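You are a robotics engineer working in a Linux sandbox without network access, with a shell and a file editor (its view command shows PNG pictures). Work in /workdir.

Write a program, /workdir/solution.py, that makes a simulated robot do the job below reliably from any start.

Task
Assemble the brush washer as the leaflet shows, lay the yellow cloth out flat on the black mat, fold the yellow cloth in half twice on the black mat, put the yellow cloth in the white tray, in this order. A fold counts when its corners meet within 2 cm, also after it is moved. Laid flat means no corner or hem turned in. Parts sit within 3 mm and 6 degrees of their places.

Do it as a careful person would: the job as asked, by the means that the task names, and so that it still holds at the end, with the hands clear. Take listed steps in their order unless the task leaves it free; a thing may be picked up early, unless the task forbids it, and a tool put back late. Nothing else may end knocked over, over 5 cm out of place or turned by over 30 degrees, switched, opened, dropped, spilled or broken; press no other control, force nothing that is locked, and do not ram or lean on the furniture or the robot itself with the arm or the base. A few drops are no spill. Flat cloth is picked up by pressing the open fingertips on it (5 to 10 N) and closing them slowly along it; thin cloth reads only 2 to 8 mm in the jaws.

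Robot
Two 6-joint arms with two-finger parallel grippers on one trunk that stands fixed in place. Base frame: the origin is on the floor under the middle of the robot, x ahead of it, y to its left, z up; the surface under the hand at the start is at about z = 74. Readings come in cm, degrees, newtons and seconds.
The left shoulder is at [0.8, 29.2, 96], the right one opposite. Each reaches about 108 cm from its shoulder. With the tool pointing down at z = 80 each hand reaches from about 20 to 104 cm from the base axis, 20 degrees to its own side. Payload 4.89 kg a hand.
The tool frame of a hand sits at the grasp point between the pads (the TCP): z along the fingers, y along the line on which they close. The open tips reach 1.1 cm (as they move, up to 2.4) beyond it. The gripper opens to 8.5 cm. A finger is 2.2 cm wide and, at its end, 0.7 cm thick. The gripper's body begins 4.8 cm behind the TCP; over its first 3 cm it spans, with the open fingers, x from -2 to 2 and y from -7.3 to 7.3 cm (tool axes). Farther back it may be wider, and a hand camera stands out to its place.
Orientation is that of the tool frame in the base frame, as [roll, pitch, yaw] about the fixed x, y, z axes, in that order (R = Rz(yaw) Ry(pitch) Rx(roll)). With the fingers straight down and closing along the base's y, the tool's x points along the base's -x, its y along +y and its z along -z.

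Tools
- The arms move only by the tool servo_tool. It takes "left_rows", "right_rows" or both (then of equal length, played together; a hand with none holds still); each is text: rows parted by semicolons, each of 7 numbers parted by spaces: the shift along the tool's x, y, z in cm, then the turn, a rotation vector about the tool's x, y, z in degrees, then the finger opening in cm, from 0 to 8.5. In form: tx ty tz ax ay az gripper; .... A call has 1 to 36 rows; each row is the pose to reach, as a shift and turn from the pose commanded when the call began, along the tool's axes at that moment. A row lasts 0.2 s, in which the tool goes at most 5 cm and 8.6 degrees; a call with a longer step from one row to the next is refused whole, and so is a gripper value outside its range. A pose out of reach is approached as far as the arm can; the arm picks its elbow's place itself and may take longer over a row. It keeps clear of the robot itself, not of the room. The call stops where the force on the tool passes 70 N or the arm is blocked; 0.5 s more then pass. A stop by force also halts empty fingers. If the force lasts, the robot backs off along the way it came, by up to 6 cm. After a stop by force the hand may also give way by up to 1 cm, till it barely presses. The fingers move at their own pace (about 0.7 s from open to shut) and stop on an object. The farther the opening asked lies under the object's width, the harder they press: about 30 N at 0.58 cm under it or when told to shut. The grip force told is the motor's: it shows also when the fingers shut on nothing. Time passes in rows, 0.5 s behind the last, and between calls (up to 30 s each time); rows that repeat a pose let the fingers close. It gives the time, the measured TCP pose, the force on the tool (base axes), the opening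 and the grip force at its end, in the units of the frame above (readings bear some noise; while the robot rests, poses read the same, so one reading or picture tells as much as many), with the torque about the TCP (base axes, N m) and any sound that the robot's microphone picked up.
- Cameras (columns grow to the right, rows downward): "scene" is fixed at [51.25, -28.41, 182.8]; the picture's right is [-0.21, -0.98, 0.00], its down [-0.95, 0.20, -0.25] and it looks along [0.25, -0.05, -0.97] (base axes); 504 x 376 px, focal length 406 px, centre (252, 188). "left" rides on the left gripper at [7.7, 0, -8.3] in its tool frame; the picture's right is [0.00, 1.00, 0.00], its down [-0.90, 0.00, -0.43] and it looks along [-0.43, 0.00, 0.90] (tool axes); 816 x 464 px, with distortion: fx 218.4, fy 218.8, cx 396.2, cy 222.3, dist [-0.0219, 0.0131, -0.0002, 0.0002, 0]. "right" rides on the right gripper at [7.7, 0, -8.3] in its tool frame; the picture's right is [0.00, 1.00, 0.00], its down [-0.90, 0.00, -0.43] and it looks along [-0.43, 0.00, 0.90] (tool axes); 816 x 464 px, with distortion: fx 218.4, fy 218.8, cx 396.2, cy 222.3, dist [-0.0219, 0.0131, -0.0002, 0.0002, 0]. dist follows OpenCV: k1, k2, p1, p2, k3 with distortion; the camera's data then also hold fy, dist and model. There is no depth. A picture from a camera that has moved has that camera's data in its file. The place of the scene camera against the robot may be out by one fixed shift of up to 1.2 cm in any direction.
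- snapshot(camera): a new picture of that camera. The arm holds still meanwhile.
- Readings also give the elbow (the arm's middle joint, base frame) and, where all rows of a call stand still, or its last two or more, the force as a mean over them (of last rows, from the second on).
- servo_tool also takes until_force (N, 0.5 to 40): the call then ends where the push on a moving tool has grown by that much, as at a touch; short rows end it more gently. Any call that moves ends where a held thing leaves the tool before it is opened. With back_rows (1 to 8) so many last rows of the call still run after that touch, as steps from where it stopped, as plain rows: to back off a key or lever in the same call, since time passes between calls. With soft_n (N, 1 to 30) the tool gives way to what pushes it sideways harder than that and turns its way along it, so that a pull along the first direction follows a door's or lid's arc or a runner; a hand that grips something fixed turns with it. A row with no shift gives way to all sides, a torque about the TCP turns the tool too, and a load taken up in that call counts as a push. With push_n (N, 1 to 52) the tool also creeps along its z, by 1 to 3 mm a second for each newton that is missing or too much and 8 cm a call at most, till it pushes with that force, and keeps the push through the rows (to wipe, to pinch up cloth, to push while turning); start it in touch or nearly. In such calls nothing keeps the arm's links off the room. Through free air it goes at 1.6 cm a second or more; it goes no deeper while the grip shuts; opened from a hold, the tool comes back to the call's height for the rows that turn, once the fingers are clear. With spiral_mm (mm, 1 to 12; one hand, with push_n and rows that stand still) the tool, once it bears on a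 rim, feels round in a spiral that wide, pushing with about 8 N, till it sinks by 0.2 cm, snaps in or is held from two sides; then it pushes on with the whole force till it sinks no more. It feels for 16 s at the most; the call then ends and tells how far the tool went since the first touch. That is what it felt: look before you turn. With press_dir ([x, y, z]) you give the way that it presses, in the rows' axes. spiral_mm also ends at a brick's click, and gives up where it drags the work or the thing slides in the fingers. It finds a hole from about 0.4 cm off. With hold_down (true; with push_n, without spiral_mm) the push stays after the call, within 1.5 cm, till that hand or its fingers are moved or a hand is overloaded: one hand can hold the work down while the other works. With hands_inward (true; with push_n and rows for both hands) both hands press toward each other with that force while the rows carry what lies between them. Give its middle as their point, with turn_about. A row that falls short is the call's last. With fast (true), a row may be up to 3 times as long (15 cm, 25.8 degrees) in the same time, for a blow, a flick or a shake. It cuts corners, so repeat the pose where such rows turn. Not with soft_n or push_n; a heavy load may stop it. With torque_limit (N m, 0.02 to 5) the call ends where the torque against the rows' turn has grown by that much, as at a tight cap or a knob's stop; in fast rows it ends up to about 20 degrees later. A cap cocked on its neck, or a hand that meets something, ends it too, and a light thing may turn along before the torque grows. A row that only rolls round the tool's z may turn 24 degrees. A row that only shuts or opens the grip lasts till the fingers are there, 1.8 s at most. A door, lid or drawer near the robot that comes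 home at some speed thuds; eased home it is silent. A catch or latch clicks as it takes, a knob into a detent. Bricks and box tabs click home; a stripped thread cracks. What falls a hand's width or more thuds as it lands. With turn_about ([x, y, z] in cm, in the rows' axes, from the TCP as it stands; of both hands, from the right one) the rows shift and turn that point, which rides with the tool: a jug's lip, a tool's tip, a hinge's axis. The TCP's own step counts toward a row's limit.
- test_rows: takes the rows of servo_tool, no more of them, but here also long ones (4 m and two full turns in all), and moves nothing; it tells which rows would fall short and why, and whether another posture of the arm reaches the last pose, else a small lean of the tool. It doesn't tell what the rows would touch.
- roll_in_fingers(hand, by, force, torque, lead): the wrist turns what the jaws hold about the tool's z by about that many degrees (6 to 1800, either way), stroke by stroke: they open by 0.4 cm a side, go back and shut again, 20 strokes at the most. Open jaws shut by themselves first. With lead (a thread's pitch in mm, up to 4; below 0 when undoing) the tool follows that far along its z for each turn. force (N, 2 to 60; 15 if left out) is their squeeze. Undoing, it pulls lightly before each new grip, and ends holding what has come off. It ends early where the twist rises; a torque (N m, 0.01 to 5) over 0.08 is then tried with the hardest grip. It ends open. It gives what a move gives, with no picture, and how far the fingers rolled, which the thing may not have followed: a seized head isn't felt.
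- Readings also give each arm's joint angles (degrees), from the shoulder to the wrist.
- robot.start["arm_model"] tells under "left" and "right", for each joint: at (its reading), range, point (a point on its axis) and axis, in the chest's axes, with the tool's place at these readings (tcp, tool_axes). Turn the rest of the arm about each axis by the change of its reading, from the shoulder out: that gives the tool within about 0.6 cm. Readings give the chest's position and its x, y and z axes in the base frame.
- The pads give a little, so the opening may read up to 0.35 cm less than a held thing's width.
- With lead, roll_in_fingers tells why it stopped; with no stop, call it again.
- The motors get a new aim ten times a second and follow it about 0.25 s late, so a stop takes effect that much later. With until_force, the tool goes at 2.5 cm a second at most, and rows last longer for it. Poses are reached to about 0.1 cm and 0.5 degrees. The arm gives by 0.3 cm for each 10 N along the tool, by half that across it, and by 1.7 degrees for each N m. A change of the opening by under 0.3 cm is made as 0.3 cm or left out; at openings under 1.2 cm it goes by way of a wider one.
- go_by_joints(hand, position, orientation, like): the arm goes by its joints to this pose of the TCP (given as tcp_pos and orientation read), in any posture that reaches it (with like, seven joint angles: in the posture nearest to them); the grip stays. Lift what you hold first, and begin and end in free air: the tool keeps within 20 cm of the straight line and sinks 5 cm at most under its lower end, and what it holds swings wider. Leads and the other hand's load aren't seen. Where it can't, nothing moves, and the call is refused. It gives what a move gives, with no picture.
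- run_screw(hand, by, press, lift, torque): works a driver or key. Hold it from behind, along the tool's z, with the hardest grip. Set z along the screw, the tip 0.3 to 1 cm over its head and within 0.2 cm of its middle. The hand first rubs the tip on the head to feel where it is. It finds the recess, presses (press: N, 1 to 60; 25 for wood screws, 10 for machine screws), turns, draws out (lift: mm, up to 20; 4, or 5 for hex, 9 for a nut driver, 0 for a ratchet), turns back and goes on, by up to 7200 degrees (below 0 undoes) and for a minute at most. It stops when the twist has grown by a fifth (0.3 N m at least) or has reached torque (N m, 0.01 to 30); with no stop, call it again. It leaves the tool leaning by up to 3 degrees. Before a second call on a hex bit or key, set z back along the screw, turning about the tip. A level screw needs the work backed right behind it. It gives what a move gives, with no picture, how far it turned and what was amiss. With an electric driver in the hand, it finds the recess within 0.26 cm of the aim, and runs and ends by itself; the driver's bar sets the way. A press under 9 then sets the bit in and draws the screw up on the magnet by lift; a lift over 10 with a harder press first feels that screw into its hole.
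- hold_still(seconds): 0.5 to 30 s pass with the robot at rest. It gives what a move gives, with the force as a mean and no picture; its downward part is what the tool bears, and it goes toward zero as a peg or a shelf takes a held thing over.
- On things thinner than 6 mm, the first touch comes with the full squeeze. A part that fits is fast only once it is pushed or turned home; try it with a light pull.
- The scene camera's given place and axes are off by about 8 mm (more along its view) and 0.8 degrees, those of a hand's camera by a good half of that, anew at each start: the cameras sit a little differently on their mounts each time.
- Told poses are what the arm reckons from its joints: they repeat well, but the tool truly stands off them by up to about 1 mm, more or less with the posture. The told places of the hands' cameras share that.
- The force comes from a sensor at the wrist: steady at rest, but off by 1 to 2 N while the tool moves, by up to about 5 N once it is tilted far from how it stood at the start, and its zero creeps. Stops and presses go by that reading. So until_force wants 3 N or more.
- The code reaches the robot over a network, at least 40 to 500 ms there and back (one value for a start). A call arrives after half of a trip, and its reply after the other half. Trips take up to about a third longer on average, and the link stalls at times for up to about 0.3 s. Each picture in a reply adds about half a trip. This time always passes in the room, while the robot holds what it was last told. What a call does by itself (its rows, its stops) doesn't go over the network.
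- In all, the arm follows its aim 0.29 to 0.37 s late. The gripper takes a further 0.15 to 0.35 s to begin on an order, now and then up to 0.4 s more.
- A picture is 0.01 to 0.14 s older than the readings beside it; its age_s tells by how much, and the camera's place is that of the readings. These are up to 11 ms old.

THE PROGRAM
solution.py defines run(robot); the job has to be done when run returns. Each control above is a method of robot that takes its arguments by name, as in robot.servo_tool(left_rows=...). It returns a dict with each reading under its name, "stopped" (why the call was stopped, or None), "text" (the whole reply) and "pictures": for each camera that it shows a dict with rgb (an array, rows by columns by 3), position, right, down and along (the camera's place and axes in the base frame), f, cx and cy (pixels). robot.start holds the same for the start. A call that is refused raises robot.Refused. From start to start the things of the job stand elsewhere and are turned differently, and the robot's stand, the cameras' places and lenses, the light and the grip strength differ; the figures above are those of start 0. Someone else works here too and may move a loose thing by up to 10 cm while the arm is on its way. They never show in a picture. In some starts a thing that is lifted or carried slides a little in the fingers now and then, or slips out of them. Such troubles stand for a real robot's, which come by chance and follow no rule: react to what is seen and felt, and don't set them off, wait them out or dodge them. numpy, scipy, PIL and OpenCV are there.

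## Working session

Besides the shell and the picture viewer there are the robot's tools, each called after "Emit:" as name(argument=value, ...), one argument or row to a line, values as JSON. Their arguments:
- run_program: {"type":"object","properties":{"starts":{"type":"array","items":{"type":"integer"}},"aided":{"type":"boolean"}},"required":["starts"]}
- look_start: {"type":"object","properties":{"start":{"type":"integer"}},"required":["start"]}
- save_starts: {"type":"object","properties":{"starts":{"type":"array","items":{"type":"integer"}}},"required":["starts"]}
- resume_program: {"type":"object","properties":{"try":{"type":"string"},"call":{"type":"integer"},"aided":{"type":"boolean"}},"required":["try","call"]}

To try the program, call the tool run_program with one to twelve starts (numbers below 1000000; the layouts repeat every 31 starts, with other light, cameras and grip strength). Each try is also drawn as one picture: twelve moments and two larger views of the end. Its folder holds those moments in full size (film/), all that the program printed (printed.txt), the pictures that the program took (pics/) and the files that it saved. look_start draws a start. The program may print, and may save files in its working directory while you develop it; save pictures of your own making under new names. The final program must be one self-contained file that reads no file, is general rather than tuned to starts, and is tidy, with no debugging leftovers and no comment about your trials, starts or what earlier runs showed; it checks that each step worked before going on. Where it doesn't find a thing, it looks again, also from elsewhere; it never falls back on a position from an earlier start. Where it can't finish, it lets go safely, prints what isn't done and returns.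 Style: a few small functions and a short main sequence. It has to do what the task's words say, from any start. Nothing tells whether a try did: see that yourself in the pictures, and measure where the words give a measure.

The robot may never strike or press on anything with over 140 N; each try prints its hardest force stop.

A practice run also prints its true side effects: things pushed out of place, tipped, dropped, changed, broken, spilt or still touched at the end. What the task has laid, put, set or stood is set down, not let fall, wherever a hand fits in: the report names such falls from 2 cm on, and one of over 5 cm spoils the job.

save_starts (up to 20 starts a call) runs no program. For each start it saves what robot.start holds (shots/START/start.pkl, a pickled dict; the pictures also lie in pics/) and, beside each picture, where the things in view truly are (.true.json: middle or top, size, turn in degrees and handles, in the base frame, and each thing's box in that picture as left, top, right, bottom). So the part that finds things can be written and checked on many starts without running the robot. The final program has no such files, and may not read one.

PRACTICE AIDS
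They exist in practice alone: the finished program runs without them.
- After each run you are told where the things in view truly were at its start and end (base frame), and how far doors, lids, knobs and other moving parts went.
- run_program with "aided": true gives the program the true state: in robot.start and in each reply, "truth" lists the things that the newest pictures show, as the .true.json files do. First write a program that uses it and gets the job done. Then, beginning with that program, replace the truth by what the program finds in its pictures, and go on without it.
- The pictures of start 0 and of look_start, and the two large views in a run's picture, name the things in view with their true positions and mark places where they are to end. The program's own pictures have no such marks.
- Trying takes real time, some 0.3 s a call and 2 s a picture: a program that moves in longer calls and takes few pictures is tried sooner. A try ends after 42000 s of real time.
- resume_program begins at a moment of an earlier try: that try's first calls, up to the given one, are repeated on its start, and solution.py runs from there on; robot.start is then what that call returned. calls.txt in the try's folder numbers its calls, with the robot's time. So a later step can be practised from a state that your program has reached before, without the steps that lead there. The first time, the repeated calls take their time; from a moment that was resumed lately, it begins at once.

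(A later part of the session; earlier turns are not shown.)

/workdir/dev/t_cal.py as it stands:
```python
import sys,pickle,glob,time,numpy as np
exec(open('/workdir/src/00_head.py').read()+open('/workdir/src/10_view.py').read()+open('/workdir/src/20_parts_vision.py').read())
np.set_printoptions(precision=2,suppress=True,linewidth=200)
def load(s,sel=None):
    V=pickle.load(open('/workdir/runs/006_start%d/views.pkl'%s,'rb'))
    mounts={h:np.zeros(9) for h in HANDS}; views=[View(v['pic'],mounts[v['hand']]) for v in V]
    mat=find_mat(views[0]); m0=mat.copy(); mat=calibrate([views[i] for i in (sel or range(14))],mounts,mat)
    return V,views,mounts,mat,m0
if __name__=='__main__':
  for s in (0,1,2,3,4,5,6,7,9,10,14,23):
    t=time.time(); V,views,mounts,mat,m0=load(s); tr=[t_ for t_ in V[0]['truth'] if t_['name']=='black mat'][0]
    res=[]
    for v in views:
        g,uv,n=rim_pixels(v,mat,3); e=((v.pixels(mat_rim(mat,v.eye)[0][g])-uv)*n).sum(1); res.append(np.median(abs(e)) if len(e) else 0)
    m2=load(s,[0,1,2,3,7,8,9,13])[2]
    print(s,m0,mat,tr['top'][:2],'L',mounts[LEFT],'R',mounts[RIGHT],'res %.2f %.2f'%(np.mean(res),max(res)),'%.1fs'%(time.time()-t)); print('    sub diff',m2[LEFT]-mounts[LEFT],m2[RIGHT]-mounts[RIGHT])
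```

```bash
cd /workdir && cat src/00_head.py src/10_view.py src/20_parts_vision.py
```

```text
"""Assemble the brush washer, lay the cloth flat, fold it twice and put it in the tray.

Lengths are in cm and angles in degrees, in the base frame; a heading is an angle about z.
"""
import itertools

import cv2
import numpy as np
from scipy.optimize import least_squares
from scipy.spatial.transform import Rotation as Rot

LEFT, RIGHT = HANDS = ('left', 'right')
UP = np.array([0.0, 0.0, 1.0])
TABLE_Z = 74.0
MAT_Z = TABLE_Z + 0.2
MAT_SIZE = np.array([40.0, 42.0])


class Failed(Exception):
    """A step did not work out."""


def unit(heading):
    return np.array([np.cos(np.radians(heading)), np.sin(np.radians(heading)), 0.0])


def heading_of(v):
    return np.degrees(np.arctan2(v[1], v[0]))


def wrap(angle, period=360):
    return (angle + period / 2) % period - period / 2


def spin(heading):
    return Rot.from_euler('z', heading, degrees=True)


def at_height(p, z):
    return np.array([p[0], p[1], z], float)


def apart(a, b):
    return np.hypot(a[0] - b[0], a[1] - b[1])


# ---------------------------------------------------------------- pictures

class View:
    """A hand camera's picture. `mount` holds the camera's shift and turn on its hand, and the arm's shift."""
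    CLEAR_ROWS = 258

    def __init__(self, picture, mount):
        self.rgb = np.asarray(picture['rgb'], np.float32)
        self.told = np.array(picture['position'], float)
        self.told_axes = np.array([picture[k] for k in ('right', 'down', 'along')], float).T
        self.focal = np.array([picture['f'], picture['fy']])
        self.centre = np.array([picture['cx'], picture['cy']])
        self.dist = np.array(picture['dist'], float)
        self.mount = mount

    @property
    def eye(self):
        return self.told + self.told_axes @ self.mount[:3] + self.mount[6:]

    @property
    def axes(self):
        return self.told_axes @ Rot.from_rotvec(self.mount[3:6], degrees=True).as_matrix()

    def pixels(self, points):
        q = (np.asarray(points, float) - self.eye) @ self.axes
        x, y = np.moveaxis(np.clip(q[..., :2] / np.maximum(q[..., 2:], 1e-3), -3, 3), -1, 0)
        k1, k2, p1, p2, k3 = self.dist
        r2 = x * x + y * y
        k = 1 + r2 * (k1 + r2 * (k2 + r2 * k3))
        bent = [x * k + 2 * p1 * x * y + p2 * (r2 + 2 * x * x), y * k + p1 * (r2 + 2 * y * y) + 2 * p2 * x * y]
        return np.stack(bent, -1) * self.focal + self.centre

    def clear(self, uv, margin=2):
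        """Which pixels lie in the picture and clear of the open gripper."""
        u, v = uv[..., 0], uv[..., 1]
        return (u > margin) & (u < self.rgb.shape[1] - 1 - margin) & (v > margin) & (v < self.CLEAR_ROWS - margin)

    def colours(self, uv):
        return cv2.remap(self.rgb, uv.astype(np.float32), None, cv2.INTER_LINEAR)

    def normals(self, points, along):
        """Pixels of points on edges, and the edges' unit normals in the picture."""
        uv = self.pixels(points)
        t = self.pixels(points + 0.05 * along) - uv
        return uv, t[:, ::-1] * [1, -1] / (np.linalg.norm(t, axis=1, keepdims=True) + 1e-9)

    def profiles(self, uv, normals, reach):
        offsets = np.arange(-reach, reach + 0.1, 0.5)
        return offsets, self.colours(uv[:, None] + offsets[:, None] * normals[:, None])


class Plan:
    """A square-celled map of a level plane; rows run along x and columns along y."""

    def __init__(self, low, high, z, cell):
        self.low, self.cell = np.array(low[:2], float), cell
        x, y = np.meshgrid(np.arange(low[0], high[0], cell), np.arange(low[1], high[1], cell), indexing='ij')
        self.points = np.stack([x, y, np.full_like(x, z)], -1)

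    def draw(self, view):
        uv = view.pixels(self.points)
        return view.colours(uv), view.clear(uv)


def peaks(strength, offsets):
    """Offset of each row's highest value, to a fraction of a step."""
    k = np.clip(strength.argmax(1), 1, strength.shape[1] - 2)
    a, b, c = (strength[np.arange(len(k)), k + i] for i in (-1, 0, 1))
    return offsets[k] + np.clip((a - c) / (2 * (a - 2 * b + c) - 1e-9), -1, 1) * (offsets[1] - offsets[0])


def mat_rim(mat, eye=None):
    """Points round the mat (x, y, heading), with the rim's direction and the outward direction at each."""
    points, along, outward = [], [], []
    for k in range(4):
        out, side = unit(mat[2] + 90 * k), unit(mat[2] + 90 * k + 90)
        middle = at_height(mat, MAT_Z) + out * MAT_SIZE[k % 2] / 2
        if eye is not None and (eye - middle) @ out > 0:
            middle[2] = TABLE_Z
        s = np.linspace(-0.48, 0.48, 40) * MAT_SIZE[1 - k % 2]
        points.append(middle + s[:, None] * side)
        along += [side] * len(s)
        outward += [out] * len(s)
    return np.vstack(points), np.array(along), np.array(outward)


def find_mat(view):
    """The mat's rough place: the rectangle that is darkest inside its rim and brightest outside."""
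    plan = Plan((40, -85), (125, 20), MAT_Z, 0.5)
    rgb, seen = plan.draw(view)
    light = np.log(rgb.min(2) + 10)
    light = np.where(seen, light - np.median(light[seen]), 0).astype(np.float32)
    best = (0.3, None)
    for turn in range(-44, 46, 2):
        points, _, outward = mat_rim((0, 0, turn))
        kernel = np.zeros((129, 129), np.float32)
        for side in (-1, 1):
            np.add.at(kernel, tuple(np.rint((points + 0.8 * side * outward)[:, :2] / plan.cell + 64).astype(int).T), side)
        score = cv2.filter2D(light, -1, kernel / len(points), borderType=cv2.BORDER_CONSTANT)
        if score.max() > best[0]:
            best = (score.max(), np.append(plan.points.reshape(-1, 3)[score.argmax(), :2], turn))
    return best[1]


def rim_pixels(view, mat, reach):
    """Where the mat's rim shows: which rim points, their pixels and the rim's normals there."""
    points, along, outward = mat_rim(mat, view.eye)
    uv, normals = view.normals(points, along)
    normals *= np.sign(((view.pixels(points + 0.05 * outward) - uv) * normals).sum(1))[:, None]
    offsets, rgb = view.profiles(uv, normals, reach + 2)
    light = rgb.mean(2)
    shift = peaks(light[:, 4:] - light[:, :-4], offsets[2:-2])
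    uv = uv + shift[:, None] * normals
    inside, outside = (view.colours((uv + side * 3 * normals)[None])[0] for side in (-1, 1))
    good = view.clear(uv, 5) & (abs(shift) < reach - 0.5) & (outside.min(1) > 1.4 * inside.max(1) + 10)
    return good, uv[good], normals[good]


def calibrate(views, mounts, mat):
    """Fit both cameras' mounts and the mat's place to the mat's rim in all views; returns the mat."""
    def misfit(x, found):
        mounts[LEFT][:], mounts[RIGHT][:] = x[3:12], x[12:]
        errors = [((view.pixels(mat_rim(x[:3], view.eye)[0][good]) - uv) * normals).sum(1)
                  for view, (good, uv, normals) in zip(views, found)]
        return np.concatenate(errors + [x[3:] * np.tile([1, 1, 1, 1.5, 1.5, 1.5, 3, 3, 4], 2)])

    x = np.concatenate([mat, mounts[LEFT], mounts[RIGHT]])
    for reach in (12, 5, 3):
        found = [rim_pixels(view, x[:3], reach) for view in views]
        x = least_squares(misfit, x, args=(found,), loss='cauchy', f_scale=reach / 6).x
        errors = misfit(x, found)
    if len(errors) < 40 * len(views) or np.median(abs(errors)) > 0.6:
        raise Failed('the cameras could not be set against the mat')
    return x[:3]


# ---------------------------------------------------------------- finding the washer's parts

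def lightness(rgb):
    return np.log(rgb.mean(-1) + 10)


def tealness(rgb):
    return np.clip((rgb[..., 1] - rgb[..., 0]) / (rgb[..., 1] + 20), 0, 0.3)


def orangeness(rgb):
    return np.clip((rgb[..., 0] - 1.5 * rgb[..., 1]) / (rgb[..., 0] + 20), 0, 0.2)


class Part:
    """A rigid part made of boxes (x0, x1, y0, y1, z0, z1) about the middle of its foot.

    `pattern` holds the patches (x0, x1, y0, y1, value) that `shade` shows on the plane at height `face`.
    """

    def __init__(self, name, boxes, shade, face, pattern, symmetry):
        self.name, self.shade, self.face, self.pattern, self.symmetry = name, shade, face, pattern, symmetry
        self.boxes = np.array(boxes, float).reshape(-1, 3, 2)
        self.size = np.ptp(self.boxes, axis=(0, 2))
        points, along = [], []
        for box, k, sides in itertools.product(self.boxes, range(3), itertools.product((0, 1), repeat=2)):
            a, b = np.eye(3)[[(k + 1) % 3, (k + 2) % 3]]
            start = a * box[(k + 1) % 3, sides[0]] + b * box[(k + 2) % 3, sides[1]]
            p = start + np.arange(box[k, 0] + 0.2, box[k, 1] - 0.1, 0.3)[:, None] * np.eye(3)[k]
            filled = sum(self.distance(p + 0.01 * (i * a + j * b)) <= 0 for i in (-1, 1) for j in (-1, 1))
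            points += list(p[filled % 2 == 1])
            along += [np.eye(3)[k]] * int((filled % 2).sum())
        self.edges, self.along = np.array(points), np.array(along)

    def distance(self, points):
        out = np.maximum(self.boxes[..., 0] - points[:, None], points[:, None] - self.boxes[..., 1])
        return np.linalg.norm(np.maximum(out, 0), axis=2).min(1)

    def hides(self, points, eye):
        """Which points the part hides from the eye; both in the part's own frame."""
        t = (self.boxes[None] - points[:, None, :, None]) / (eye - points + 1e-9)[:, None, :, None]
        enter, leave = np.maximum(t.min(3).max(2), 0.004), t.max(3).min(2)
        return (leave > enter + 0.001).any(1)


BASE = Part('base', [(-5.5, 5.5, -3.4, 3.4, 0, 1), (-5.5, 5.5, -3.4, -2.73, 1, 2.2), (-5.5, 5.5, 2.73, 3.4, 1, 2.2),
                     (-5.5, -4.73, -2.73, 2.73, 1, 2.2), (0.73, 2.6, -2.73, 2.73, 1, 2.2),
                     (4.06, 5.5, -2.73, 2.73, 1, 2.2)], lightness, 2.2,
            [(-5.8, 5.8, -3.7, 3.7, 0.5), (-5.5, 5.5, -3.4, 3.4, 0), (-4.7, 0.7, -2.7, 2.7, -0.7),
             (-4, 0, -2, 2, -0.3), (2.6, 4.1, -2.7, 2.7, -0.8)], 360)
TANK = Part('tank', [(-2.7, 2.7, -2.7, 2.7, 0, 0.3), (-2.7, 2.7, -2.7, -2.4, 0.3, 4.4), (-2.7, 2.7, 2.4, 2.7, 0.3, 4.4),
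                     (-2.7, -2.4, -2.4, 2.4, 0.3, 4.4), (2.4, 2.7, -2.4, 2.4, 0.3, 4.4)], tealness, 4.4,
            [(-3.5, 3.5, -3.5, 3.5, 0), (-2.7, 2.7, -2.7, 2.7, 1)], 90)
PLATE = Part('plate', [(-2.3, 2.3, -2.3, 2.3, 0, 0.45), (-0.22, 0.22, -0.8, 0.8, 0.45, 5.8)], lightness, 0.5,
             [(-3, 3, -3, 3, -0.2), (-2.3, 2.3, -2.3, 2.3, 0), (-2, 2, -2.1, 2.1, -1), (-0.8, 0.8, -2.1, 2.1, 0),
              (-0.8, 0.8, -0.9, 0.9, -0.7)], 180)
REST = Part('rest', [(-0.7, 0.7, -2.7, 2.7, 0, 3.3)] + [(-0.7, 0.7, y - 0.35, y + 0.35, 3.3, 4.1)
                                                        for y in (-2.35, -0.78, 0.78, 2.35)], orangeness, 3.6,
            [(-1.8, 1.8, -3.6, 3.6, 0), (-0.7, 0.7, -2.7, 2.7, 1)], 180)
PARTS = (BASE, TANK, PLATE, REST)


def match_pattern(part, views, low, high, foot=TABLE_Z):
    """The best places of the part's pattern between two corners, each as (match, position, heading)."""
    plan = Plan(np.array(low[:2]) - 5, np.array(high[:2]) + 5, foot + part.face, 0.15)
    maps = [(part.shade(rgb), seen) for rgb, seen in map(plan.draw, views)]
    count = sum(seen.astype(np.float32) for _, seen in maps)
    if part.shade is lightness:
        blur = lambda m: cv2.GaussianBlur(m.astype(np.float32), (0, 0), 25)
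        maps = [(m - blur(m * seen) / (blur(seen) + 1e-3), seen) for m, seen in maps]
    image = (sum(m * seen for m, seen in maps) / np.maximum(count, 1)).astype(np.float32)
    allowed = (count > 0) & (plan.points[..., :2] >= low[:2]).all(2) & (plan.points[..., :2] <= high[:2]).all(2)
    n = int(np.hypot(*part.pattern[0][1:4:2]) / plan.cell)
    x, y = np.mgrid[-n:n + 1, -n:n + 1] * plan.cell
    turns, matches = range(0, part.symmetry, 5), []
    for turn in turns:
        (c, s, _), pattern = unit(turn), np.full(x.shape, np.nan, np.float32)
        u, v = c * x + s * y, c * y - s * x
        for x0, x1, y0, y1, value in part.pattern:
            pattern[(u > x0) & (u < x1) & (v > y0) & (v < y1)] = value
        window = np.isfinite(pattern) / np.isfinite(pattern).sum()
        pattern = np.nan_to_num((pattern - np.nanmean(pattern)) / np.nanstd(pattern))
        spread = cv2.filter2D(image ** 2, -1, window) - cv2.filter2D(image, -1, window) ** 2
        matches.append(cv2.filter2D(image, -1, pattern * window) / np.sqrt(np.maximum(spread, 0) + 0.02 ** 2))
    best, which = np.max(matches, 0) * allowed, np.argmax(matches, 0)
    tops = np.argwhere((best == cv2.dilate(best, np.ones((11, 11)))) & (best > 0.3))
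    return sorted(((best[i, j], at_height(plan.points[i, j], foot), turns[which[i, j]]) for i, j in tops),
                  key=lambda top: -top[0])[:12]


def fit_edges(part, views, position, rotation, shifts=np.eye(3)[:2], pivot=UP, span=0.4, others=()):
    """Shift and turn the part till its edges lie on edges in the views: (support, position, rotation)."""
    freedom = len(shifts) + 1
    grid = np.array(list(itertools.product(np.linspace(-1, 1, 9), repeat=freedom)))
    for width in (span, span / 2, span / 6):
        total, support = np.zeros(len(grid)), []
        for view in views:
            points = rotation.apply(part.edges) + position
            shown = view.clear(view.pixels(points), 4)
            for thing, p, r in [(part, position, rotation), *others]:
                shown &= ~thing.hides(r.inv().apply(points - p), r.inv().apply(view.eye - p))
            if shown.sum() < 8:
                continue
            points = points[shown]
            uv, normals = view.normals(points, rotation.apply(part.along[shown]))
            moves = list(shifts) + [np.cross(pivot, points - position) / 3]
            slope = np.array([((view.pixels(points + width * m) - uv) * normals).sum(1) for m in moves])
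            offsets, rgb = view.profiles(uv, normals, 20)
            rgb = cv2.GaussianBlur(np.log(rgb + 15), (1, 3), 0)
            step = np.linalg.norm(rgb[:, 3:] - rgb[:, :-3], axis=2)
            strength = np.sqrt(step / (step + 0.5)).astype(np.float32)
            columns = (2 * (grid @ slope - offsets[0]) - 1.5).astype(np.float32)
            rows = np.broadcast_to(np.arange(len(uv), dtype=np.float32), columns.shape).copy()
            total += cv2.remap(strength, columns, rows, cv2.INTER_CUBIC, borderMode=cv2.BORDER_REPLICATE).sum(1)
            middle = strength.shape[1] // 2
            support += list(strength[:, middle - 1:middle + 1].mean(1) > np.median(strength, axis=1) * 1.3)
        if not support:
            return 0, position, rotation
        change = grid[total.argmax()] * width
        position, rotation = position + change[:-1] @ shifts, Rot.from_rotvec(pivot * change[-1] / 3) * rotation
    return np.mean(support), position, rotation


def find_part(part, views, low, high, others=()):
    """The standing part's likeliest pose between two corners: (confidence, position, rotation)."""
    found = [(0, None, None)]
    for match, position, turn in match_pattern(part, views, low, high):
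        if all(thing.distance(r.inv().apply([position - p]))[0] > part.size[:2].min() / 2 for thing, p, r in others):
            support, position, rotation = fit_edges(part, views, position, spin(turn), span=0.6, others=others)
            found.append((support * 0.7 + match * 0.3, position, rotation))
            if found[-1][0] > 0.8:
                break
    return max(found, key=lambda f: f[0])
```

```bash
cd /workdir && cat dev/motion0.py dev/ids.py dev/exp4.py
```

```text
import time, pickle
import numpy as np
import cv2
from scipy.spatial.transform import Rotation as Rot
np.set_printoptions(precision=2, suppress=True, linewidth=200)

def down(yaw=0.0, lean=0.0, toward=None):
    """Tool pointing down; yaw 0: camera on the robot's side; lean tips the fingers toward the heading `toward`."""
    t = np.radians(yaw if toward is None else toward)
    return Rot.from_rotvec(np.radians(lean)*np.array([np.sin(t), -np.cos(t), 0])) * Rot.from_euler('z', yaw, degrees=True) * Rot.from_euler('xyz', [180, 0, 180], degrees=True)

class Rig:
    def __init__(s, robot):
        s.robot = robot; s.r = dict(robot.start); s.grip = {h: min(8.5, max(0, s.r[h+'_grip_width'])) for h in ('left','right')}
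        for h in s.grip:
            if s.grip[h] < 1: s.grip[h] = 0
        s.t0 = time.time(); s.n = 0
    def pos(s, h): return np.array(s.r[h+'_tcp_pos'], float)
    def rot(s, h): return Rot.from_euler('xyz', s.r[h+'_orientation'], degrees=True)
    def take(s, r):
        s.n += 1
        s.r.update(r); s.r['stopped'] = r.get('stopped'); return r
    def rows(s, h, poses):
        p0, R0 = s.pos(h), s.rot(h)
        return '; '.join(' '.join('%.3f' % v for v in [*R0.inv().apply(p - p0), *(R0.inv()*R).as_rotvec(degrees=True), g]) for p, R, g in poses)
    def play(s, P, **kw):
        n = len(next(iter(P.values())))
        for k in range(0, n, 36):
            r = s.take(s.robot.servo_tool(**{h+'_rows': s.rows(h, p[k:k+36]) for h, p in P.items()}, **kw))
            if r['stopped']: print('stopped', r['stopped']); break
        for h, p in P.items(): s.grip[h] = p[-1][2]
        return r
    def path(s, ways, step=4.0, turn=8.0, hold=0, **kw):
        cur = {h: (s.pos(h), s.rot(h), s.grip[h]) for h in ways[0]}
        P = {h: [] for h in cur}
        for goals in ways:
            n = 1; G = {}
            for h, g in goals.items():
                p, R, w = (list(g) + [None, None])[:3]
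                p0, R0, w0 = cur[h]
                p = p0 if p is None else np.array(p, float); R = R0 if R is None else R; w = w0 if w is None else w
                rv = (R0.inv()*R).as_rotvec()
                G[h] = (p0, p, R0, rv, w); cur[h] = (p, R, w)
                n = max(n, int(np.ceil(np.linalg.norm(p - p0)/step)), int(np.ceil(np.degrees(np.linalg.norm(rv))/turn)))
            for h, (p0, p, R0, rv, w) in G.items():
                P[h] += [(p0+(p-p0)*t, R0*Rot.from_rotvec(rv*t), w) for t in np.arange(1, n+1)/n]
        for h in P: P[h] += [P[h][-1]]*hold
        return s.play(P, **kw)
    def move(s, goals, **kw): return s.path([goals], **kw)
    def snap(s, c):
        return s.take(s.robot.snapshot(camera=c))['pictures'][c]
    def cloth(s):
        for t in s.r.get('truth', []):
            if t['name'] == 'yellow cloth': return t
    def log(s, tag, *hs):
        c = s.cloth()
        print('#%d t=%.0f real=%.0f %s' % (s.n, s.r['time_s'], time.time()-s.t0, tag), *['| %s %s F%s w%.2f' % (h[0], s.pos(h), s.r[h+'_ft_force'], s.r[h+'_grip_width']) for h in hs], '' if not c else '\n      %s open %s top %s' % (c['own_corners'], c['lies_open'], c['top_z']))

SHOULDER = {'left': np.array([6., 42., 96.]), 'right': np.array([6., -42., 96.])}
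def arm(h, p, R):
    z = R.apply([0, 0, 1]); W = np.array(p) - 24.2*z; d = W - SHOULDER[h]
    a = np.arctan2(d[1], d[0]) + (1 if h == 'left' else -1)*np.arcsin(13.4/np.hypot(*d[:2]))
    n = np.array([-np.sin(a), np.cos(a), 0]); d5 = np.cross(z, n); d5 /= np.linalg.norm(d5)
    e = d - 10*d5; x = R.apply([1, 0, 0])
    return np.hypot(e @ [np.cos(a), np.sin(a), 0], e[2]), np.degrees(np.arctan2(np.cross(x, -d5) @ z, -x @ d5))
def ext(w): return 2.4 - 5.7*(0.9945 - np.sqrt(1 - ((w/2 - 0.6)/5.7)**2))
def tip(p, R, w=0):
    """TCP for the fingertips' lowest edge at p"""
    x = R.apply([1, 0, 0]); return np.array(p) - R.apply([0, 0, ext(w)]) + [0, 0, 1.1*abs(x[2])]
def leaned(h, p, yaw, toward=None, lim=80.0):
    for l in range(0, 70, 2):
        for s in (1, -1):
            R = down(yaw, s*l, toward)
            if arm(h, tip(p, R), R)[0] < lim: return R, s*l
    raise RuntimeError('reach %s %s' % (h, p))
def unit(a): return np.array([np.cos(np.radians(a)), np.sin(np.radians(a)), 0])
def head(v): return np.degrees(np.arctan2(v[1], v[0]))
IDS = {(55.55, -46.67): 0, (54.51, -36.67): 1, (50.33, -39.41): 2, (47.46, -45.64): 3, (56.71, -42.7): 4, (50.77, -34.02): 5, (55.85, -49.9): 6, (51.98, -31.47): 7, (46.14, -41.3): 8, (45.78, -39.68): 9, (56.0, -43.11): 10, (51.79, -47.34): 11, (51.53, -35.71): 12, (60.54, -41.65): 13, (45.21, -40.57): 14, (54.87, -40.4): 15, (54.32, -34.05): 16, (54.67, -48.61): 17, (60.04, -39.74): 18, (59.01, -53.14): 19, (49.53, -37.92): 20, (67.39, -44.08): 21, (46.09, -39.29): 22, (62.82, -40.17): 23, (65.5, -46.33): 24, (48.57, -41.22): 25, (63.52, -48.58): 26, (49.42, -46.97): 27, (55.46, -54.61): 28, (46.75, -38.52): 29, (54.51, -39.17): 30}
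def sid(robot): return min(IDS.items(), key=lambda k: np.hypot(*(np.array(k[0])-robot.start['right_tcp_pos'][:2])))[1]

import builtins
_f = open('log.txt', 'w')
def print(*a): builtins.print(*a, file=_f, flush=True)
L, Rr = 'left', 'right'; B = (L, Rr); Z = 74.2; UP = np.array([0, 0, 1.]); D0 = 3.2
def corners(g): return np.array(g.cloth()['own_corners'])
def flat(p): return np.array([p[0], p[1], Z])
def wrap(a): return (a+180) % 360 - 180
def tp(g, h): return g.pos(h) + g.rot(h).apply([0, 0, 2.37])
def snap(g, h, tag):
    pic = g.snap(h); cv2.imwrite('%02d_%s_%s.jpg' % (g.k, tag, h[0]), pic['rgb'][:, :, ::-1]); d = {k: v for k, v in pic.items() if k != 'rgb'}; d['cloth'] = g.cloth(); d['tip'] = tp(g, h)
    pickle.dump(d, open('%02d_%s_%s.pkl' % (g.k, tag, h[0]), 'wb')); g.k += 1
def held(g, tag, hs):
    C = corners(g)
    for h in hs:
        t = g.rot(h).inv().apply(C - tp(g, h)); o = np.argsort(np.linalg.norm(t, axis=1))
        print('  ', tag, h[0], 'w%.2f' % g.r[h+'_grip_width'], 'z%.2f' % tp(g, h)[2], *['c%d%s' % (i, t[i].round(1)) for i in o if np.linalg.norm(t[i]) < 6])
def pose(h, p, cam, toward, lean=0, w=0):
    """fingertips at p, camera toward heading cam, fingers tipped toward `toward` by at least lean"""
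    for l in sorted(np.arange(lean-30, 60, 1.), key=lambda l: abs(l-lean-0.1)):
        R = down(cam-180, l, toward)
        if arm(h, tip(p, R), R)[0] < 80: return (tip(p, R, w), R, w)
    raise RuntimeError('reach %s %s' % (h, p))
def pinch1(g, T, tag, margin=0.9, force=7):
    """T: hand -> (edge point, inward heading, depth, camera heading)"""
    P = {}; w = max(t[2] for t in T.values()) + margin
    for h, (c, hin, D, cam) in T.items():
        p = flat(c) + unit(hin)*(D-w/2)
        R, l = leaned(h, p + unit(hin)*w/2, cam-180, lim=80.5)
        P[h] = (p, R, unit(hin)); print('  pinch', h, p, round(cam), l)
    g.path([{h: (tip(p, R)-R.apply([0, 0, 7]), R, w) for h, (p, R, u) in P.items()}, {h: (tip(p+UP*0.9, R, w), R, w) for h, (p, R, u) in P.items()}])
    g.play({h: [(g.pos(h), g.rot(h), w)]*2 for h in T}, push_n=force)
    for k in range(3):
        w = min(g.r[h+'_grip_width'] for h in T)
        ws = list(np.arange(w-0.45, 1.15, -0.45)) + [0, 0, 0]
        r = g.play({h: [(g.pos(h) + P[h][2]*(w-max(x, 0.4))/2, g.rot(h), x) for x in ws] for h in T}, push_n=force)
        if not r['stopped']: break
    for k in range(3):
        if not g.move({h: (g.pos(h)+g.rot(h).apply([0, 0, tp(g, h)[2]-Z-2.0]), None, 0) for h in T}, step=1.5)['stopped']: break
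    held(g, 'up', T)
    for h in T: snap(g, h, tag+'_up')
def pinch(g, plan, tag, hands=B, margin=0.9):
    T = plan(); todo = list(hands)
    for k in range(3):
        pinch1(g, {h: T[h] for h in todo}, tag, margin)
        todo = [h for h in hands if g.r[h+'_grip_width'] < 0.09]
        if not todo: return T
        print('MISS', todo); g.move({h: (None, None, 4) for h in todo}); N = plan(); T.update({h: N[h] for h in todo})
def release(g, out, tag, w=4.5):
    """out: hand -> heading away from the cloth"""
    held(g, 'laid', out); C0 = corners(g); t0 = {h: tp(g, h) for h in out}
    for h in out: snap(g, h, tag+'_laid')
    g.play({h: [(g.pos(h)+unit(a)*(x-0.3)/2, g.rot(h), x) for x in np.arange(1.3, w+0.1, 0.8)] for h, a in out.items()})
    g.move({h: (g.pos(h)+g.rot(h).apply([0,0,-7])+unit(a)*0.5, None) for h, a in out.items()}, step=2)
    C = corners(g)
    for h, a in out.items():
        snap(g, h, tag+'_after')
        print('   released', h[0], *['c%d out %.1f side %.1f z %.1f' % (i, (C[i]-t0[h])@unit(a), (C[i]-t0[h])@unit(a+90), C[i][2]-Z) for i in range(4) if np.linalg.norm(C0[i]-t0[h]) < 6])
def look(g, c, tag):
    g.move({h: (g.pos(h)+UP*max(0, 90-g.pos(h)[2])+unit(head(SHOULDER[h]-g.pos(h)))*3, None) for h in B})
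    g.move({L: ([58,8,100], down(-90)), Rr: ([c[0]+7,c[1],102], down(0,-8), 8.5)}, hold=1, step=5); snap(g, Rr, tag+'_look'); g.log('LOOK '+tag)
def pair(p, axis, span, z, twist, v=0):
    """left tip at p, right tip at span along heading axis; cameras outward, turned by twist toward heading axis+90"""
    p = flat(p)+UP*z; tl, tr = twist if isinstance(twist, tuple) else (twist, twist)
    return {L: pose(L, p, axis+180-tl, axis if abs(wrap(axis)) > 30 else -45, v), Rr: pose(Rr, p+unit(axis)*span, axis+tr, axis+180, v)}
def turn(p0, a0, p1, a1, span, z0, z1, t0, t1, v=0):
    return [pair(np.array(p0)*(1-s)+np.array(p1)*s, a0+(a1-a0)*s, span, z0+(z1-z0)*s, t0+(t1-t0)*s, v) for s in (0.25, 0.5, 0.75, 1)]
def stretch(g, axis, most):
    span = np.linalg.norm(tp(g, L)-tp(g, Rr))
    g.move({Rr: (g.pos(Rr)+unit(axis)*(most-span), None, 0)}, step=0.4, until_force=3)
    span = np.linalg.norm(tp(g, L)-tp(g, Rr)) - 0.5; g.log('stretch span %.1f' % span); held(g, 'hang', B); return span
def diag(cl, cr, side):
    """diagonal grips at two corners; side +1: the cloth lies toward heading axis+90"""
    ax = head(cr-cl); return {L: (cl, ax+45*side, D0, ax+180-45*side), Rr: (cr, ax+180-45*side, D0, ax+45*side)}
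def near_pair(g):
    C = corners(g); i = np.argsort(C[:, 0])[:2]; return sorted(i, key=lambda k: -C[k, 1])
def left_pair(g):
    C = corners(g); i = np.argsort(-C[:, 1])[:2]; return sorted(i, key=lambda k: C[k, 0])
def spread(g, mat, plan, side, tag):
    if not pinch(g, plan, tag): return False
    yl = mat[1]+21-4.5; xn = mat[0]-20+1.5; a = 2.2
    span = min(np.linalg.norm(tp(g, L)-tp(g, Rr)), 23); ax = head(tp(g, Rr)-tp(g, L)); p = tp(g, L)[:2]
    if side > 0: g.move(pair([68, yl], -90, span, 31, 0), step=3)
    else: g.path([pair(p, ax, span, 22, -40)] + turn(p, ax, [66, yl], -90, span, 22, 31, -40, 0), step=3)
    span = stretch(g, -90, 31); at = lambda x, z, t: pair([x, yl], -90, span, z, t)
    g.path([at(xn-10, 31, 0), at(xn-10, 8, 0), at(xn+10, 4, -30), at(xn+28-a-3, 2.5, -45), at(xn+28-a, 0.5, -45)], step=2.5)
    release(g, {L: 45, Rr: -45}, tag); return True
def land(g, T, Q, d, r, v, tag, rel=0.6):
    """Q: hand -> tip target; the hands come in along heading d"""
    ax = head(Q[Rr]-Q[L]); span = np.linalg.norm((Q[Rr]-Q[L])[:2]); at = lambda s, z: pair(Q[L]-unit(d)*r*s, ax, span, z*r+rel, T, v)
    g.path([at(0.55, 0.68), at(0.25, 0.42)], step=1.5)
    for h in B: snap(g, h, tag+'_near')
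    g.path([at(0.05, 0.15), at(0, 0)], step=1.0)
def zfold(g, mat, hd, start, span, length, v, tag, targets):
    """the cloth hangs; lay its lower half moving toward hd with the hem ending at start (left hand's line), then fold back"""
    d = unit(hd); ax = -90 if hd == 0 else 0; sg = 1 if hd == 0 else -1; l = length-2.2; r = length/2-2.2
    at = lambda s, z, t: pair(flat(start)+d*s, ax, span, z, t*sg, v)
    if hd == 0: ways = [at(-10, 31, 0), at(-10, 9, 0), at(10, 6, 0), at(l-2.5, 6, 0), at(length/2+r*0.4, r*0.8, 20)]
    else: ways = [at(-7, l+2, 20), at(-5, l-3, 20), at(7, l-5, 20), at(length/2+3.5, r+0.5, 20)]
    g.path(ways+[at(length/2-r*0.1, r*0.85, 30)], step=2.5); g.log('mid '+tag)
    for h in B: snap(g, h, tag+'_mid')
    out = {L: ax+180+45*sg, Rr: ax-45*sg}; Q = targets(corners(g)); Q = {h: flat(Q[h])-unit(out[h])*D0*0.95 for h in B}
    land(g, 45*sg, Q, hd+180, r, v, tag); release(g, out, tag)
def face(g, C, xe, pitch, splay, tag):
    """C: hand -> tip target over the table's edge"""
    Rs = {h: Rot.from_euler('z', -s*splay, degrees=True)*down(-90*s, pitch, 0) for h, s in ((L, 1), (Rr, -1))}
    at = lambda h, b, z, w: (np.array([xe-0.4-1.1*np.sin(np.radians(splay)), C[h], Z+0.1+z]) - Rs[h].apply([0, 0, 2.37+b]), Rs[h], w)
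    g.path([{h: (np.array([52, C[h]+3*s, 92]), down(-90*s, 20, 0), 7) for h, s in ((L, 1), (Rr, -1))}, {h: at(h, 7, 3, 7) for h in B}, {h: at(h, 5, 0, 7) for h in B}], hold=1)
    for h in B: snap(g, h, tag+'_pre')
    g.move({h: at(h, 0, 0, 7) for h in B}, step=1.5, hold=1); g.log('at edge', L, Rr)
    for h in B: snap(g, h, tag+'_in')
    g.play({h: [(g.pos(h), g.rot(h), w) for w in (6, 5, 4, 3, 2, 1.3, 0, 0, 0)] for h in B})
    held(g, 'up', B)
    for h in B: snap(g, h, tag+'_up')
    return min(g.r[h+'_grip_width'] for h in B) > 0.09
def cloth_part(g, mat, tray, k):
    var = 'AAAABBBCCCCC'[k]; xe = mat[0]-20-1.8; yL = mat[1]+21
    print('VARIANT', var, k)
    c = np.array(mat)+[-4,3,0]
    def step(ok, tag):
        if not ok: print('GAVE UP'); g.move({h: (None, None, 5) for h in B})
        look(g, c, tag); return ok
    look(g, mat, 'heap')
    def heap():
        C = corners(g); hin = head(C[3]-C[2])-90; e = unit(hin+90)
        return {L: (C[3]-e*2.0, hin, 3.2, hin+90), Rr: (C[2]+e*1.3, hin, 3.2, hin-90)}
    if not step(spread(g, mat, heap, 1, 'r1'), 'r1'): return
    for n in range(3):
        i, j = left_pair(g)
        step(spread(g, mat, lambda: diag(corners(g)[i], corners(g)[j], -1), -1, 'r2'), 'r2')
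        C = corners(g); e = np.linalg.norm(C-np.roll(C, 1, 0), axis=1); print('EDGES', e)
        if g.cloth()['lies_open'] >= 0.97 and e.min() > 27.3: break
    if g.cloth()['lies_open'] < 0.9: return
    i, j = near_pair(g) if var == 'B' else left_pair(g); rest = [n for n in range(4) if n not in (i, j)]
    i2 = [n for n in rest if (n-i) % 2][0]; j2 = [n for n in rest if n != i2][0]; C = corners(g); n1 = np.linalg.norm(C[i]-C[i2])/2+np.linalg.norm(C[j]-C[j2])/2; n2 = np.linalg.norm(C[i]-C[j])
    if not pinch(g, lambda: diag(corners(g)[i], corners(g)[j], 1 if var == 'B' else -1), 'f1'): return step(False, 'f1')
    span = np.linalg.norm(tp(g, L)-tp(g, Rr))
    if var == 'B':
        start = [xe+4, yL-4.5]; g.move(pair([66, start[1]], -90, span, 31, 0), step=3)
        zfold(g, mat, 0, start, span, n1, 0, 'f1', lambda C: {L: C[i2], Rr: C[j2]})
    else:
        start = [xe+(2.2-3 if var == 'A' else 5), yL-6.5]; g.path([pair(tp(g, L), 0, span, 16, -30), pair([start[0], start[1]+2], 0, span, 30, -20)], step=3)
        zfold(g, mat, -90, start, span, n1, 0, 'f1', lambda C: {L: C[i2], Rr: C[j2]})
    look(g, c, 'f1'); C = corners(g); print('FOLD1 err', C[i]-C[i2], C[j]-C[j2])
    if max(np.linalg.norm(C[i]-C[i2]), np.linalg.norm(C[j]-C[j2])) > 4: return
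    P0, P1 = (C[i]+C[i2])/2, (C[j]+C[j2])/2; ax = head(P1-P0); u = unit(ax); e = unit(ax+90 if var == 'B' else ax-90); wid = n1/2-0.2
    if var == 'A':
        xs = xe-(C[i][0]+C[i2][0])/2; y = min(C[i][1], C[i2][1])-1.6; print('overhang', xs, C[i][2]-Z, C[i2][2]-Z)
        if not face(g, {L: y, Rr: P0[1]-wid+1.8}, xe, [75, 85][k % 2], 10, 'f2'): return step(False, 'f2')
        span = np.linalg.norm(tp(g, L)-tp(g, Rr)); a = 2.6; r = n2/2-a; tilt = [10, 40][k//2]; x0 = xe+4; y = yL-8
        def at(p, z, pitch, ax=-90):
            o = {}
            for h, s, q in ((L, 1, flat(p)), (Rr, -1, flat(p)+unit(ax)*span)):
                R = Rot.from_rotvec(np.radians(pitch)*unit(ax))*down(ax+90-90*s, 8, ax+90-90*s); o[h] = (tip(q+UP*z, R), R, 0)
            return o
        g.path([at([xe+0.5, tp(g, L)[1]], 5, 55), at([xe+6, y], 20, 25), at([xe+3, y], 31, 10)], step=3); snap(g, L, 'f2_hang'); held(g, 'hang', B)
        g.path([at([x0-10, y], 31, 10), at([x0-10, y], 9, 10), at([x0+10, y], 6, 5), at([x0+n2-a-2.5, y], 6, 22), at([x0+n2/2+r*0.4, y], r*0.8, 15), at([x0+n2/2-r*0.1, y], r*0.85, 10)], step=2.5); g.log('mid f2')
        for h in B: snap(g, h, 'f2_mid')
        C = corners(g); Q = np.array([(C[j][0]+C[j2][0])/2+a, min(C[j][1], C[j2][1])-1.6, Z])
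        g.path([at(Q+unit(0)*r*s, z*r+0.9, tilt) for s, z in ((0.55, 0.68), (0.25, 0.42))], step=1.5)
        for h in B: snap(g, h, 'f2_near')
        g.path([at(Q+unit(0)*r*s, z*r+0.9, tilt) for s, z in ((0.05, 0.15), (0, 0))], step=1.0)
        release(g, {L: 180, Rr: 180}, 'f2', 4.5 if tilt < 20 else 2.2); side = 180; e = unit(-90)
    else:
        def plan():
            C = corners(g); q = [C[i], C[i2]]; hin = head(u+e); depth = [p@unit(hin) for p in q]; p = (q[0]+q[1])/2; p = p+unit(hin)*(max(depth)-p@unit(hin)); plan.extra = max(depth)-min(depth)
            T = diag(P0, P0+e*wid, -1 if var == 'B' else 1); T[L] = (p,)+T[L][1:]; return T
        if not pinch(g, plan, 'f2', [Rr]): return step(False, 'f2')
        g.move({Rr: pose(Rr, flat(tp(g, Rr))+UP*1.5, head(e)+(-45 if var == 'B' else 45), head(-e), 25)})
        if not pinch(g, plan, 'f2', [L], 0.9+min(plan.extra, 2)): return step(False, 'f2')
        span = np.linalg.norm(tp(g, L)-tp(g, Rr)); print('span2', round(span, 1))
        def targets(C):
            p = (C[j]+C[j2])/2; return {L: p, Rr: p+e*(span+4.3)}
        if var == 'B':
            start = [xe+5, yL-8]; g.path([pair(tp(g, L), 0, span, 16, -30, 13), pair([start[0], start[1]+2], 0, span, 30, -20, 13)], step=3); e = unit(0)
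            snap(g, L, 'f2_hang'); zfold(g, mat, -90, start, span, n2, 13, 'f2', targets); side = 90
        else:
            start = [xe+4, yL-8]; g.path([pair(tp(g, L), -90, span, 16, 30, 13), pair([66, start[1]], -90, span, 31, 0, 13)], step=3); e = unit(-90)
            snap(g, L, 'f2_hang'); zfold(g, mat, 0, start, span, n2, 13, 'f2', targets); side = 180
    look(g, c, 'f2'); C = corners(g); print('FOLD2 spread %.1f' % np.linalg.norm(C[:, None]-C, axis=2).max(), (C-C.mean(0)).round(1).tolist())
    nose = k % 2; half = n2/2-0.3; cen = flat(C.mean(0))-unit(side)*half/2+e*wid/2
    hin = side if not nose else head(unit(side)-e); reach = half/2 if not nose else half/2*1.38; Dt = 3.5 if not nose else 4.0
    cam = min((hin+90, hin-90), key=lambda a: abs(wrap(a-160))); print('TRAY nose', nose)
    if not pinch(g, lambda: {Rr: (cen-unit(hin)*reach, hin, Dt, cam)}, 'tray', [Rr], 1.8): return step(False, 'tray')
    ty = (tray['yaw']+45) % 90 - 45; t = flat(tray['top'])+UP*0.2
    h2 = min([ty+a+45*nose for a in (0, 90, 180, 270)] if nose else (ty, ty+180), key=lambda a: abs(wrap(cam+a-hin-(135 if nose else 90)))); cam2 = cam+wrap(h2-hin); u = unit(h2)
    at = lambda s, z: {Rr: pose(Rr, t+u*s+UP*z, cam2, cam2+180, 16)}; n = 2*reach-Dt; s1 = Dt-reach
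    g.path([{Rr: (g.pos(Rr)+unit(hin)*5+UP*(n+1), None, 0)}, at(s1+n+6, n+5)], step=3, hold=1); g.log('over tray'); snap(g, Rr, 'tray_over')
    g.path([at(s1+n+4, n-2), at(s1+6, 5), at(s1+1, 2), at(s1, 0.7)], step=1.5)
    release(g, {Rr: h2+180}, 'tray'); look(g, t+[-6,8,0], 'tray')
    C = corners(g); print('FINAL spread %.1f' % np.linalg.norm(C[:, None]-C, axis=2).max(), (C-C.mean(0)).round(1).tolist())

def run(robot):
    g = Rig(robot); g.k = 0; k = STARTS.index(sid(robot)); tr = {t['name']+('T' if 'top' in t else ''): t for t in g.r['truth']}
    mat = tr['black matT']['top']
    g.move({L: ([58,15,104], down(-60), 8.5), Rr: ([mat[0], mat[1]-15, 104], down(0))}, step=5); g.snap(Rr)
    tr.update({t['name']+('T' if 'top' in t else ''): t for t in g.r['truth']})
    try: cloth_part(g, mat, tr['white trayT'], k)
    except Exception:
        import traceback; print('CRASH', traceback.format_exc()[-400:])
STARTS=[2,4,13,21,9,17,27,3,18,5,6,11]
def MOCK(s): return 0 if s.looks < 3 else 1 if s.looks < 5 else 2 if s.looks < 6 else 3
```

View /workdir/start0/pics/000_scene.png

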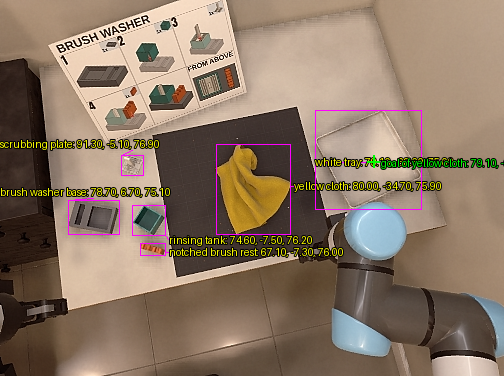

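```bash
cd /workdir && ls runs | tr '\n' ' ' && echo && ls runs/009_start2 | tr '\n' ' ' && echo && cat dev/sheet.py dev/data6.py dev/mock.py dev/brief.py && ls shots | tr '\n' ' ' && cat shots/0/pics/*right*.true.json | head -c 2500
```

```text
003_start0 004_start0 005_start0 005_start22 005_start3 005_start9 006_start0 006_start1 006_start10 006_start14 006_start2 006_start23 006_start3 006_start4 006_start5 006_start6 006_start7 006_start9 007_start11 007_start13 007_start17 007_start18 007_start19 007_start2 007_start21 007_start23 007_start27 007_start3 007_start4 007_start9 008_start11 008_start13 008_start17 008_start18 008_start2 008_start21 008_start23 008_start27 008_start3 008_start4 008_start5 008_start9 009_start11 009_start13 009_start17 009_start18 009_start2 009_start21 009_start27 009_start3 009_start4 009_start5 009_start6 009_start9 
00_heap_look_r.jpg 00_heap_look_r.pkl 01_r1_up_l.jpg 01_r1_up_l.pkl 02_r1_up_r.jpg 02_r1_up_r.pkl 03_r1_up_l.jpg 03_r1_up_l.pkl 04_r1_up_l.jpg 04_r1_up_l.pkl 05_r1_look_r.jpg 05_r1_look_r.pkl calls.txt film film.png log.txt pics printed.txt solution.py 
import sys,glob,os,pickle,re; sys.path.insert(0,'dev')
from cam import *
# sheet.py regex cols rundirs... ; looks are rectified, others cropped at the fingertips
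pat=sys.argv[1]; cols=int(sys.argv[2]); rows=[]; S=int(os.environ.get('S',256)); allim=[]
for d in sys.argv[3:]:
    ims=[]
    for f in sorted(glob.glob(d+'/[0-9]*.jpg'),key=lambda f:int(os.path.basename(f).split('_')[0])):
        n=os.path.basename(f)[:-4]
        if not re.search(pat,n): continue
        c=pickle.load(open(f[:-3]+'pkl','rb')); c['rgb']=cv2.imread(f)
        if 'look' in n:
            y=c['position'][1]; y=-33 if y>-50 else y-5; hw=22; x=77
            if re.search(r'^\d+_(f2|tray|fix)',n) and os.environ.get('ZOOM'): hw=13; x=69 if y==-33 else c['position'][0]+6; y=-24 if y==-33 else y
            im=cv2.resize(top(c,x-hw,x+hw,y-hw,y+hw,74.3,hw/256),(S,S),interpolation=cv2.INTER_AREA)
        else:
            r=int(os.environ.get('R',100)); im=cv2.resize(cv2.rotate(c['rgb'][max(0,195-r):195+r,396-r:396+r],cv2.ROTATE_180),(S,S),interpolation=cv2.INTER_CUBIC)
        cv2.putText(im,d.split('start')[1]+':'+n,(3,14),0,0.45,(0,255,0),1); ims.append(im)
    if os.environ.get('FLOW'): allim+=ims; continue
    while len(ims)%cols: ims.append(np.zeros((S,S,3),np.uint8))
    allim+=ims
while len(allim)%cols: allim.append(np.zeros((S,S,3),np.uint8))
cv2.imwrite(os.environ.get('O','viz/a.png'),np.vstack([np.hstack(allim[k:k+cols]) for k in range(0,len(allim),cols)]))
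exec(open('/workdir/dev/t_cal.py').read().split("if __name__")[0])
import os
def data(s):
    f='/tmp/cal%d.pkl'%s
    V=pickle.load(open('/workdir/runs/006_start%d/views.pkl'%s,'rb'))
    if not os.path.exists(f): r=load(s); pickle.dump((r[2],r[3]),open(f,'wb'))
    mounts,mat=pickle.load(open(f,'rb'))
    return V,[View(v['pic'],mounts[v['hand']]) for v in V],mat
ALL=(0,1,2,3,4,5,6,7,9,10,14,23)
# kinematic stand-in to catch typos, reach and roll limits
import sys,os,pickle,copy,numpy as np
from scipy.spatial.transform import Rotation as Rot
sys.path.insert(0,'/workdir'); os.makedirs('/tmp/mock',exist_ok=True)
st=pickle.load(open('/workdir/shots/%s/start.pkl'%sys.argv[1],'rb')); os.chdir('/tmp/mock')
import solution as S
class Refused(Exception): pass
class M:
    Refused=Refused
    def __init__(s):
        s.start=st; s.p={h:np.array(st[h+'_tcp_pos']) for h in('left','right')}; s.R={h:Rot.from_euler('xyz',st[h+'_orientation'],degrees=True) for h in s.p}; s.w={h:8.5 for h in s.p}; s.t=0; s.looks=0; s.roll={}
        st['truth']=s.truth()
    def truth(s):
        k=getattr(S,'MOCK',lambda s:0)(s); var='AAAABBBCCCCC'[S.STARTS.index(int(sys.argv[1]))]
        n=54 if var=='A' else 60
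        C=[[[80,-31,74.3],[83,-37,74.3],[67.6,-40,74.3],[69,-22,74.5]],[[89,-14,74.3],[89,-43,74.3],[60.5,-43,74.3],[60.5,-14,74.3]],
           [[61,-14,74.3],[61,-43,74.3],[61,-43,74.3],[61,-14,74.3]] if var=='B' else [[n+29,-20,74.3],[n+29,-20,74.3],[n,-20,74.3],[n,-20,74.3]],[[62,-20,74.3]]*4]
        if k==1 and s.w['left']==0 and s.looks==4 and s.t>getattr(s,'tl',0)+14: k=2
        if k==2 and s.w['left']==0 and s.looks==5 and s.t>getattr(s,'tl',0)+19: k=3
        c=np.array(C[k],float)
        return [dict(name='black mat',top=[78.8,-32.7,74.2]),dict(name='white tray',top=[79,-70,74.4],yaw=-80),dict(name='yellow cloth',own_corners=c.tolist(),lies_open=.99,top_z=75)]
    def rep(s):
        r=dict(time_s=s.t,stopped=None,text='',truth=s.truth())
        for h in s.p: r.update({h+'_tcp_pos':s.p[h].tolist(),h+'_orientation':s.R[h].as_euler('xyz',degrees=True).tolist(),h+'_grip_width':max(s.w[h],0.3),h+'_ft_force':[0,0,0],h+'_moment':[0,0,0]})
        return r
    def servo_tool(s,**kw):
        for h in s.p:
            if h+'_rows' not in kw: continue
            A=np.array([[float(x) for x in r.split()] for r in kw[h+'_rows'].split(';')]); assert len(A)<=36
            p0,R0=s.p[h],s.R[h]; bad=set()
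            for a in A:
                p=p0+R0.apply(a[:3]); R=R0*Rot.from_rotvec(a[3:6],degrees=True); k=3 if kw.get('fast') else 1
                assert np.linalg.norm(p-s.p[h])<=5.001*k and (s.R[h].inv()*R).magnitude()<=np.radians(8.6*k) and 0<=a[6]<=8.5,(h,a)
                e,ro=S.arm(h,p,R)
                if e>81.3: bad.add('stretch')
                if abs(ro)>172 or abs(ro-s.roll.get(h,ro))>90: bad.add('roll')
                s.p[h],s.R[h],s.w[h],s.roll[h]=p,R,a[6],ro
            if bad: print('!!',h,bad,s.p[h].round(1),'t',round(s.t))
        s.t+=0.2*len(A)+0.8; return s.rep()
    def snapshot(s,camera):
        if camera=='right' and s.p['right'][2]>101.5 and s.w['right']>8: s.looks+=1; s.tl=s.t
        return dict(pictures={camera:st['pictures'][camera]},truth=s.truth())
m=M(); S.run(m); print('time',m.t)
import sys,re
for d in sys.argv[1:]:
    out='\n== '+d.split('start')[1]+' '; L=open(d+'/log.txt').read().split('\n')
    for i,l in enumerate(L):
        s=re.sub(r' +',' ',l.strip()).replace('[ ','[').replace('. ',' ').replace('.]',']')
        if s.startswith(('pinch ','hang','laid','[[','stopped stopped in row')) and 'blocked' not in s: continue
        if s.startswith('#'):
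            if 'LOOK' in s: out+=' => %s %s\n'%(s.split('LOOK ')[1],re.search(r'open ([\d.]+)',L[i+1]).group(1))
            elif 'span' in s: out+=' span '+s.split('span ')[1]
            continue
        s=re.sub(r'^up (\w) (w\S+) z\S+',r'\1 \2',s).replace('released','rel').replace(' out ',':').replace(' side ',',').replace(' z ',',')
        s=re.sub(r'^touch.*',lambda m:'M'+'/'.join(re.findall(r'M(\S+)',m.group(0))),s)
        out+=' '+s+';'
    print(out,end='')
0 1 10 11 12 13 14 15 16 17 18 19 2 20 21 22 23 24 25 26 27 28 29 3 30 4 5 6 7 8 9 {"time_s": 0.0, "things": [{"name": "brush washer base", "centre": [78.7, 6.7, 75.1], "size": [11.0, 6.8, 2.2], "yaw": 68.0, "tilt": 0, "foot_top_z": [74.0, 76.2], "box": [621, 263, 704, 311]}, {"name": "rinsing tank", "centre": [74.6, -7.5, 76.2], "size": [5.4, 5.4, 4.4], "yaw": -132.0, "tilt": 0, "foot_top_z": [74.0, 78.4], "box": [573, 253, 632, 299]}, {"name": "scrubbing plate", "centre": [91.3, -5.1, 76.9], "size": [4.6, 4.6, 5.8], "yaw": 149.0, "tilt": 0, "foot_top_z": [74.0, 79.8], "box": [560, 316, 590, 341]}, {"name": "notched brush rest", "centre": [67.1, -7.3, 76.0], "size": [1.4, 5.4, 4.1], "yaw": -28.0, "tilt": 0, "foot_top_z": [74.0, 78.1], "box": [595, 226, 643, 255]}, {"name": "yellow cloth", "centre": [80.0, -34.7, 75.9], "corners": [[85.3, -27.4, 75.1], [66.5, -29.0, 74.3], [76.5, -46.1, 75.4], [89.5, -35.7, 77.1]], "top_z": 80.2, "own_corners": [[78.6, -31.5, 74.5], [85.7, -35.6, 74.3], [76.1, -45.2, 74.3], [66.5, -29.0, 74.3]], "lies_open": 0.32, "box": [399, 234, 493, 340]}, {"name": "black mat", "top": [78.8, -32.7, 74.2], "size": [42.0, 40.0], "yaw": -90.0}, {"name": "white tray", "top": [79.1, -68.6, 74.4], "size": [21.2, 21.2], "yaw": -78.0}, {"name": "white tray", "centre": [79.1, -68.6, 75.0], "size":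 [22.0, 22.0, 2.0], "yaw": -78.0, "tilt": 0, "foot_top_z": [74.0, 76.0], "box": [209, 235, 356, 331]}]}
```

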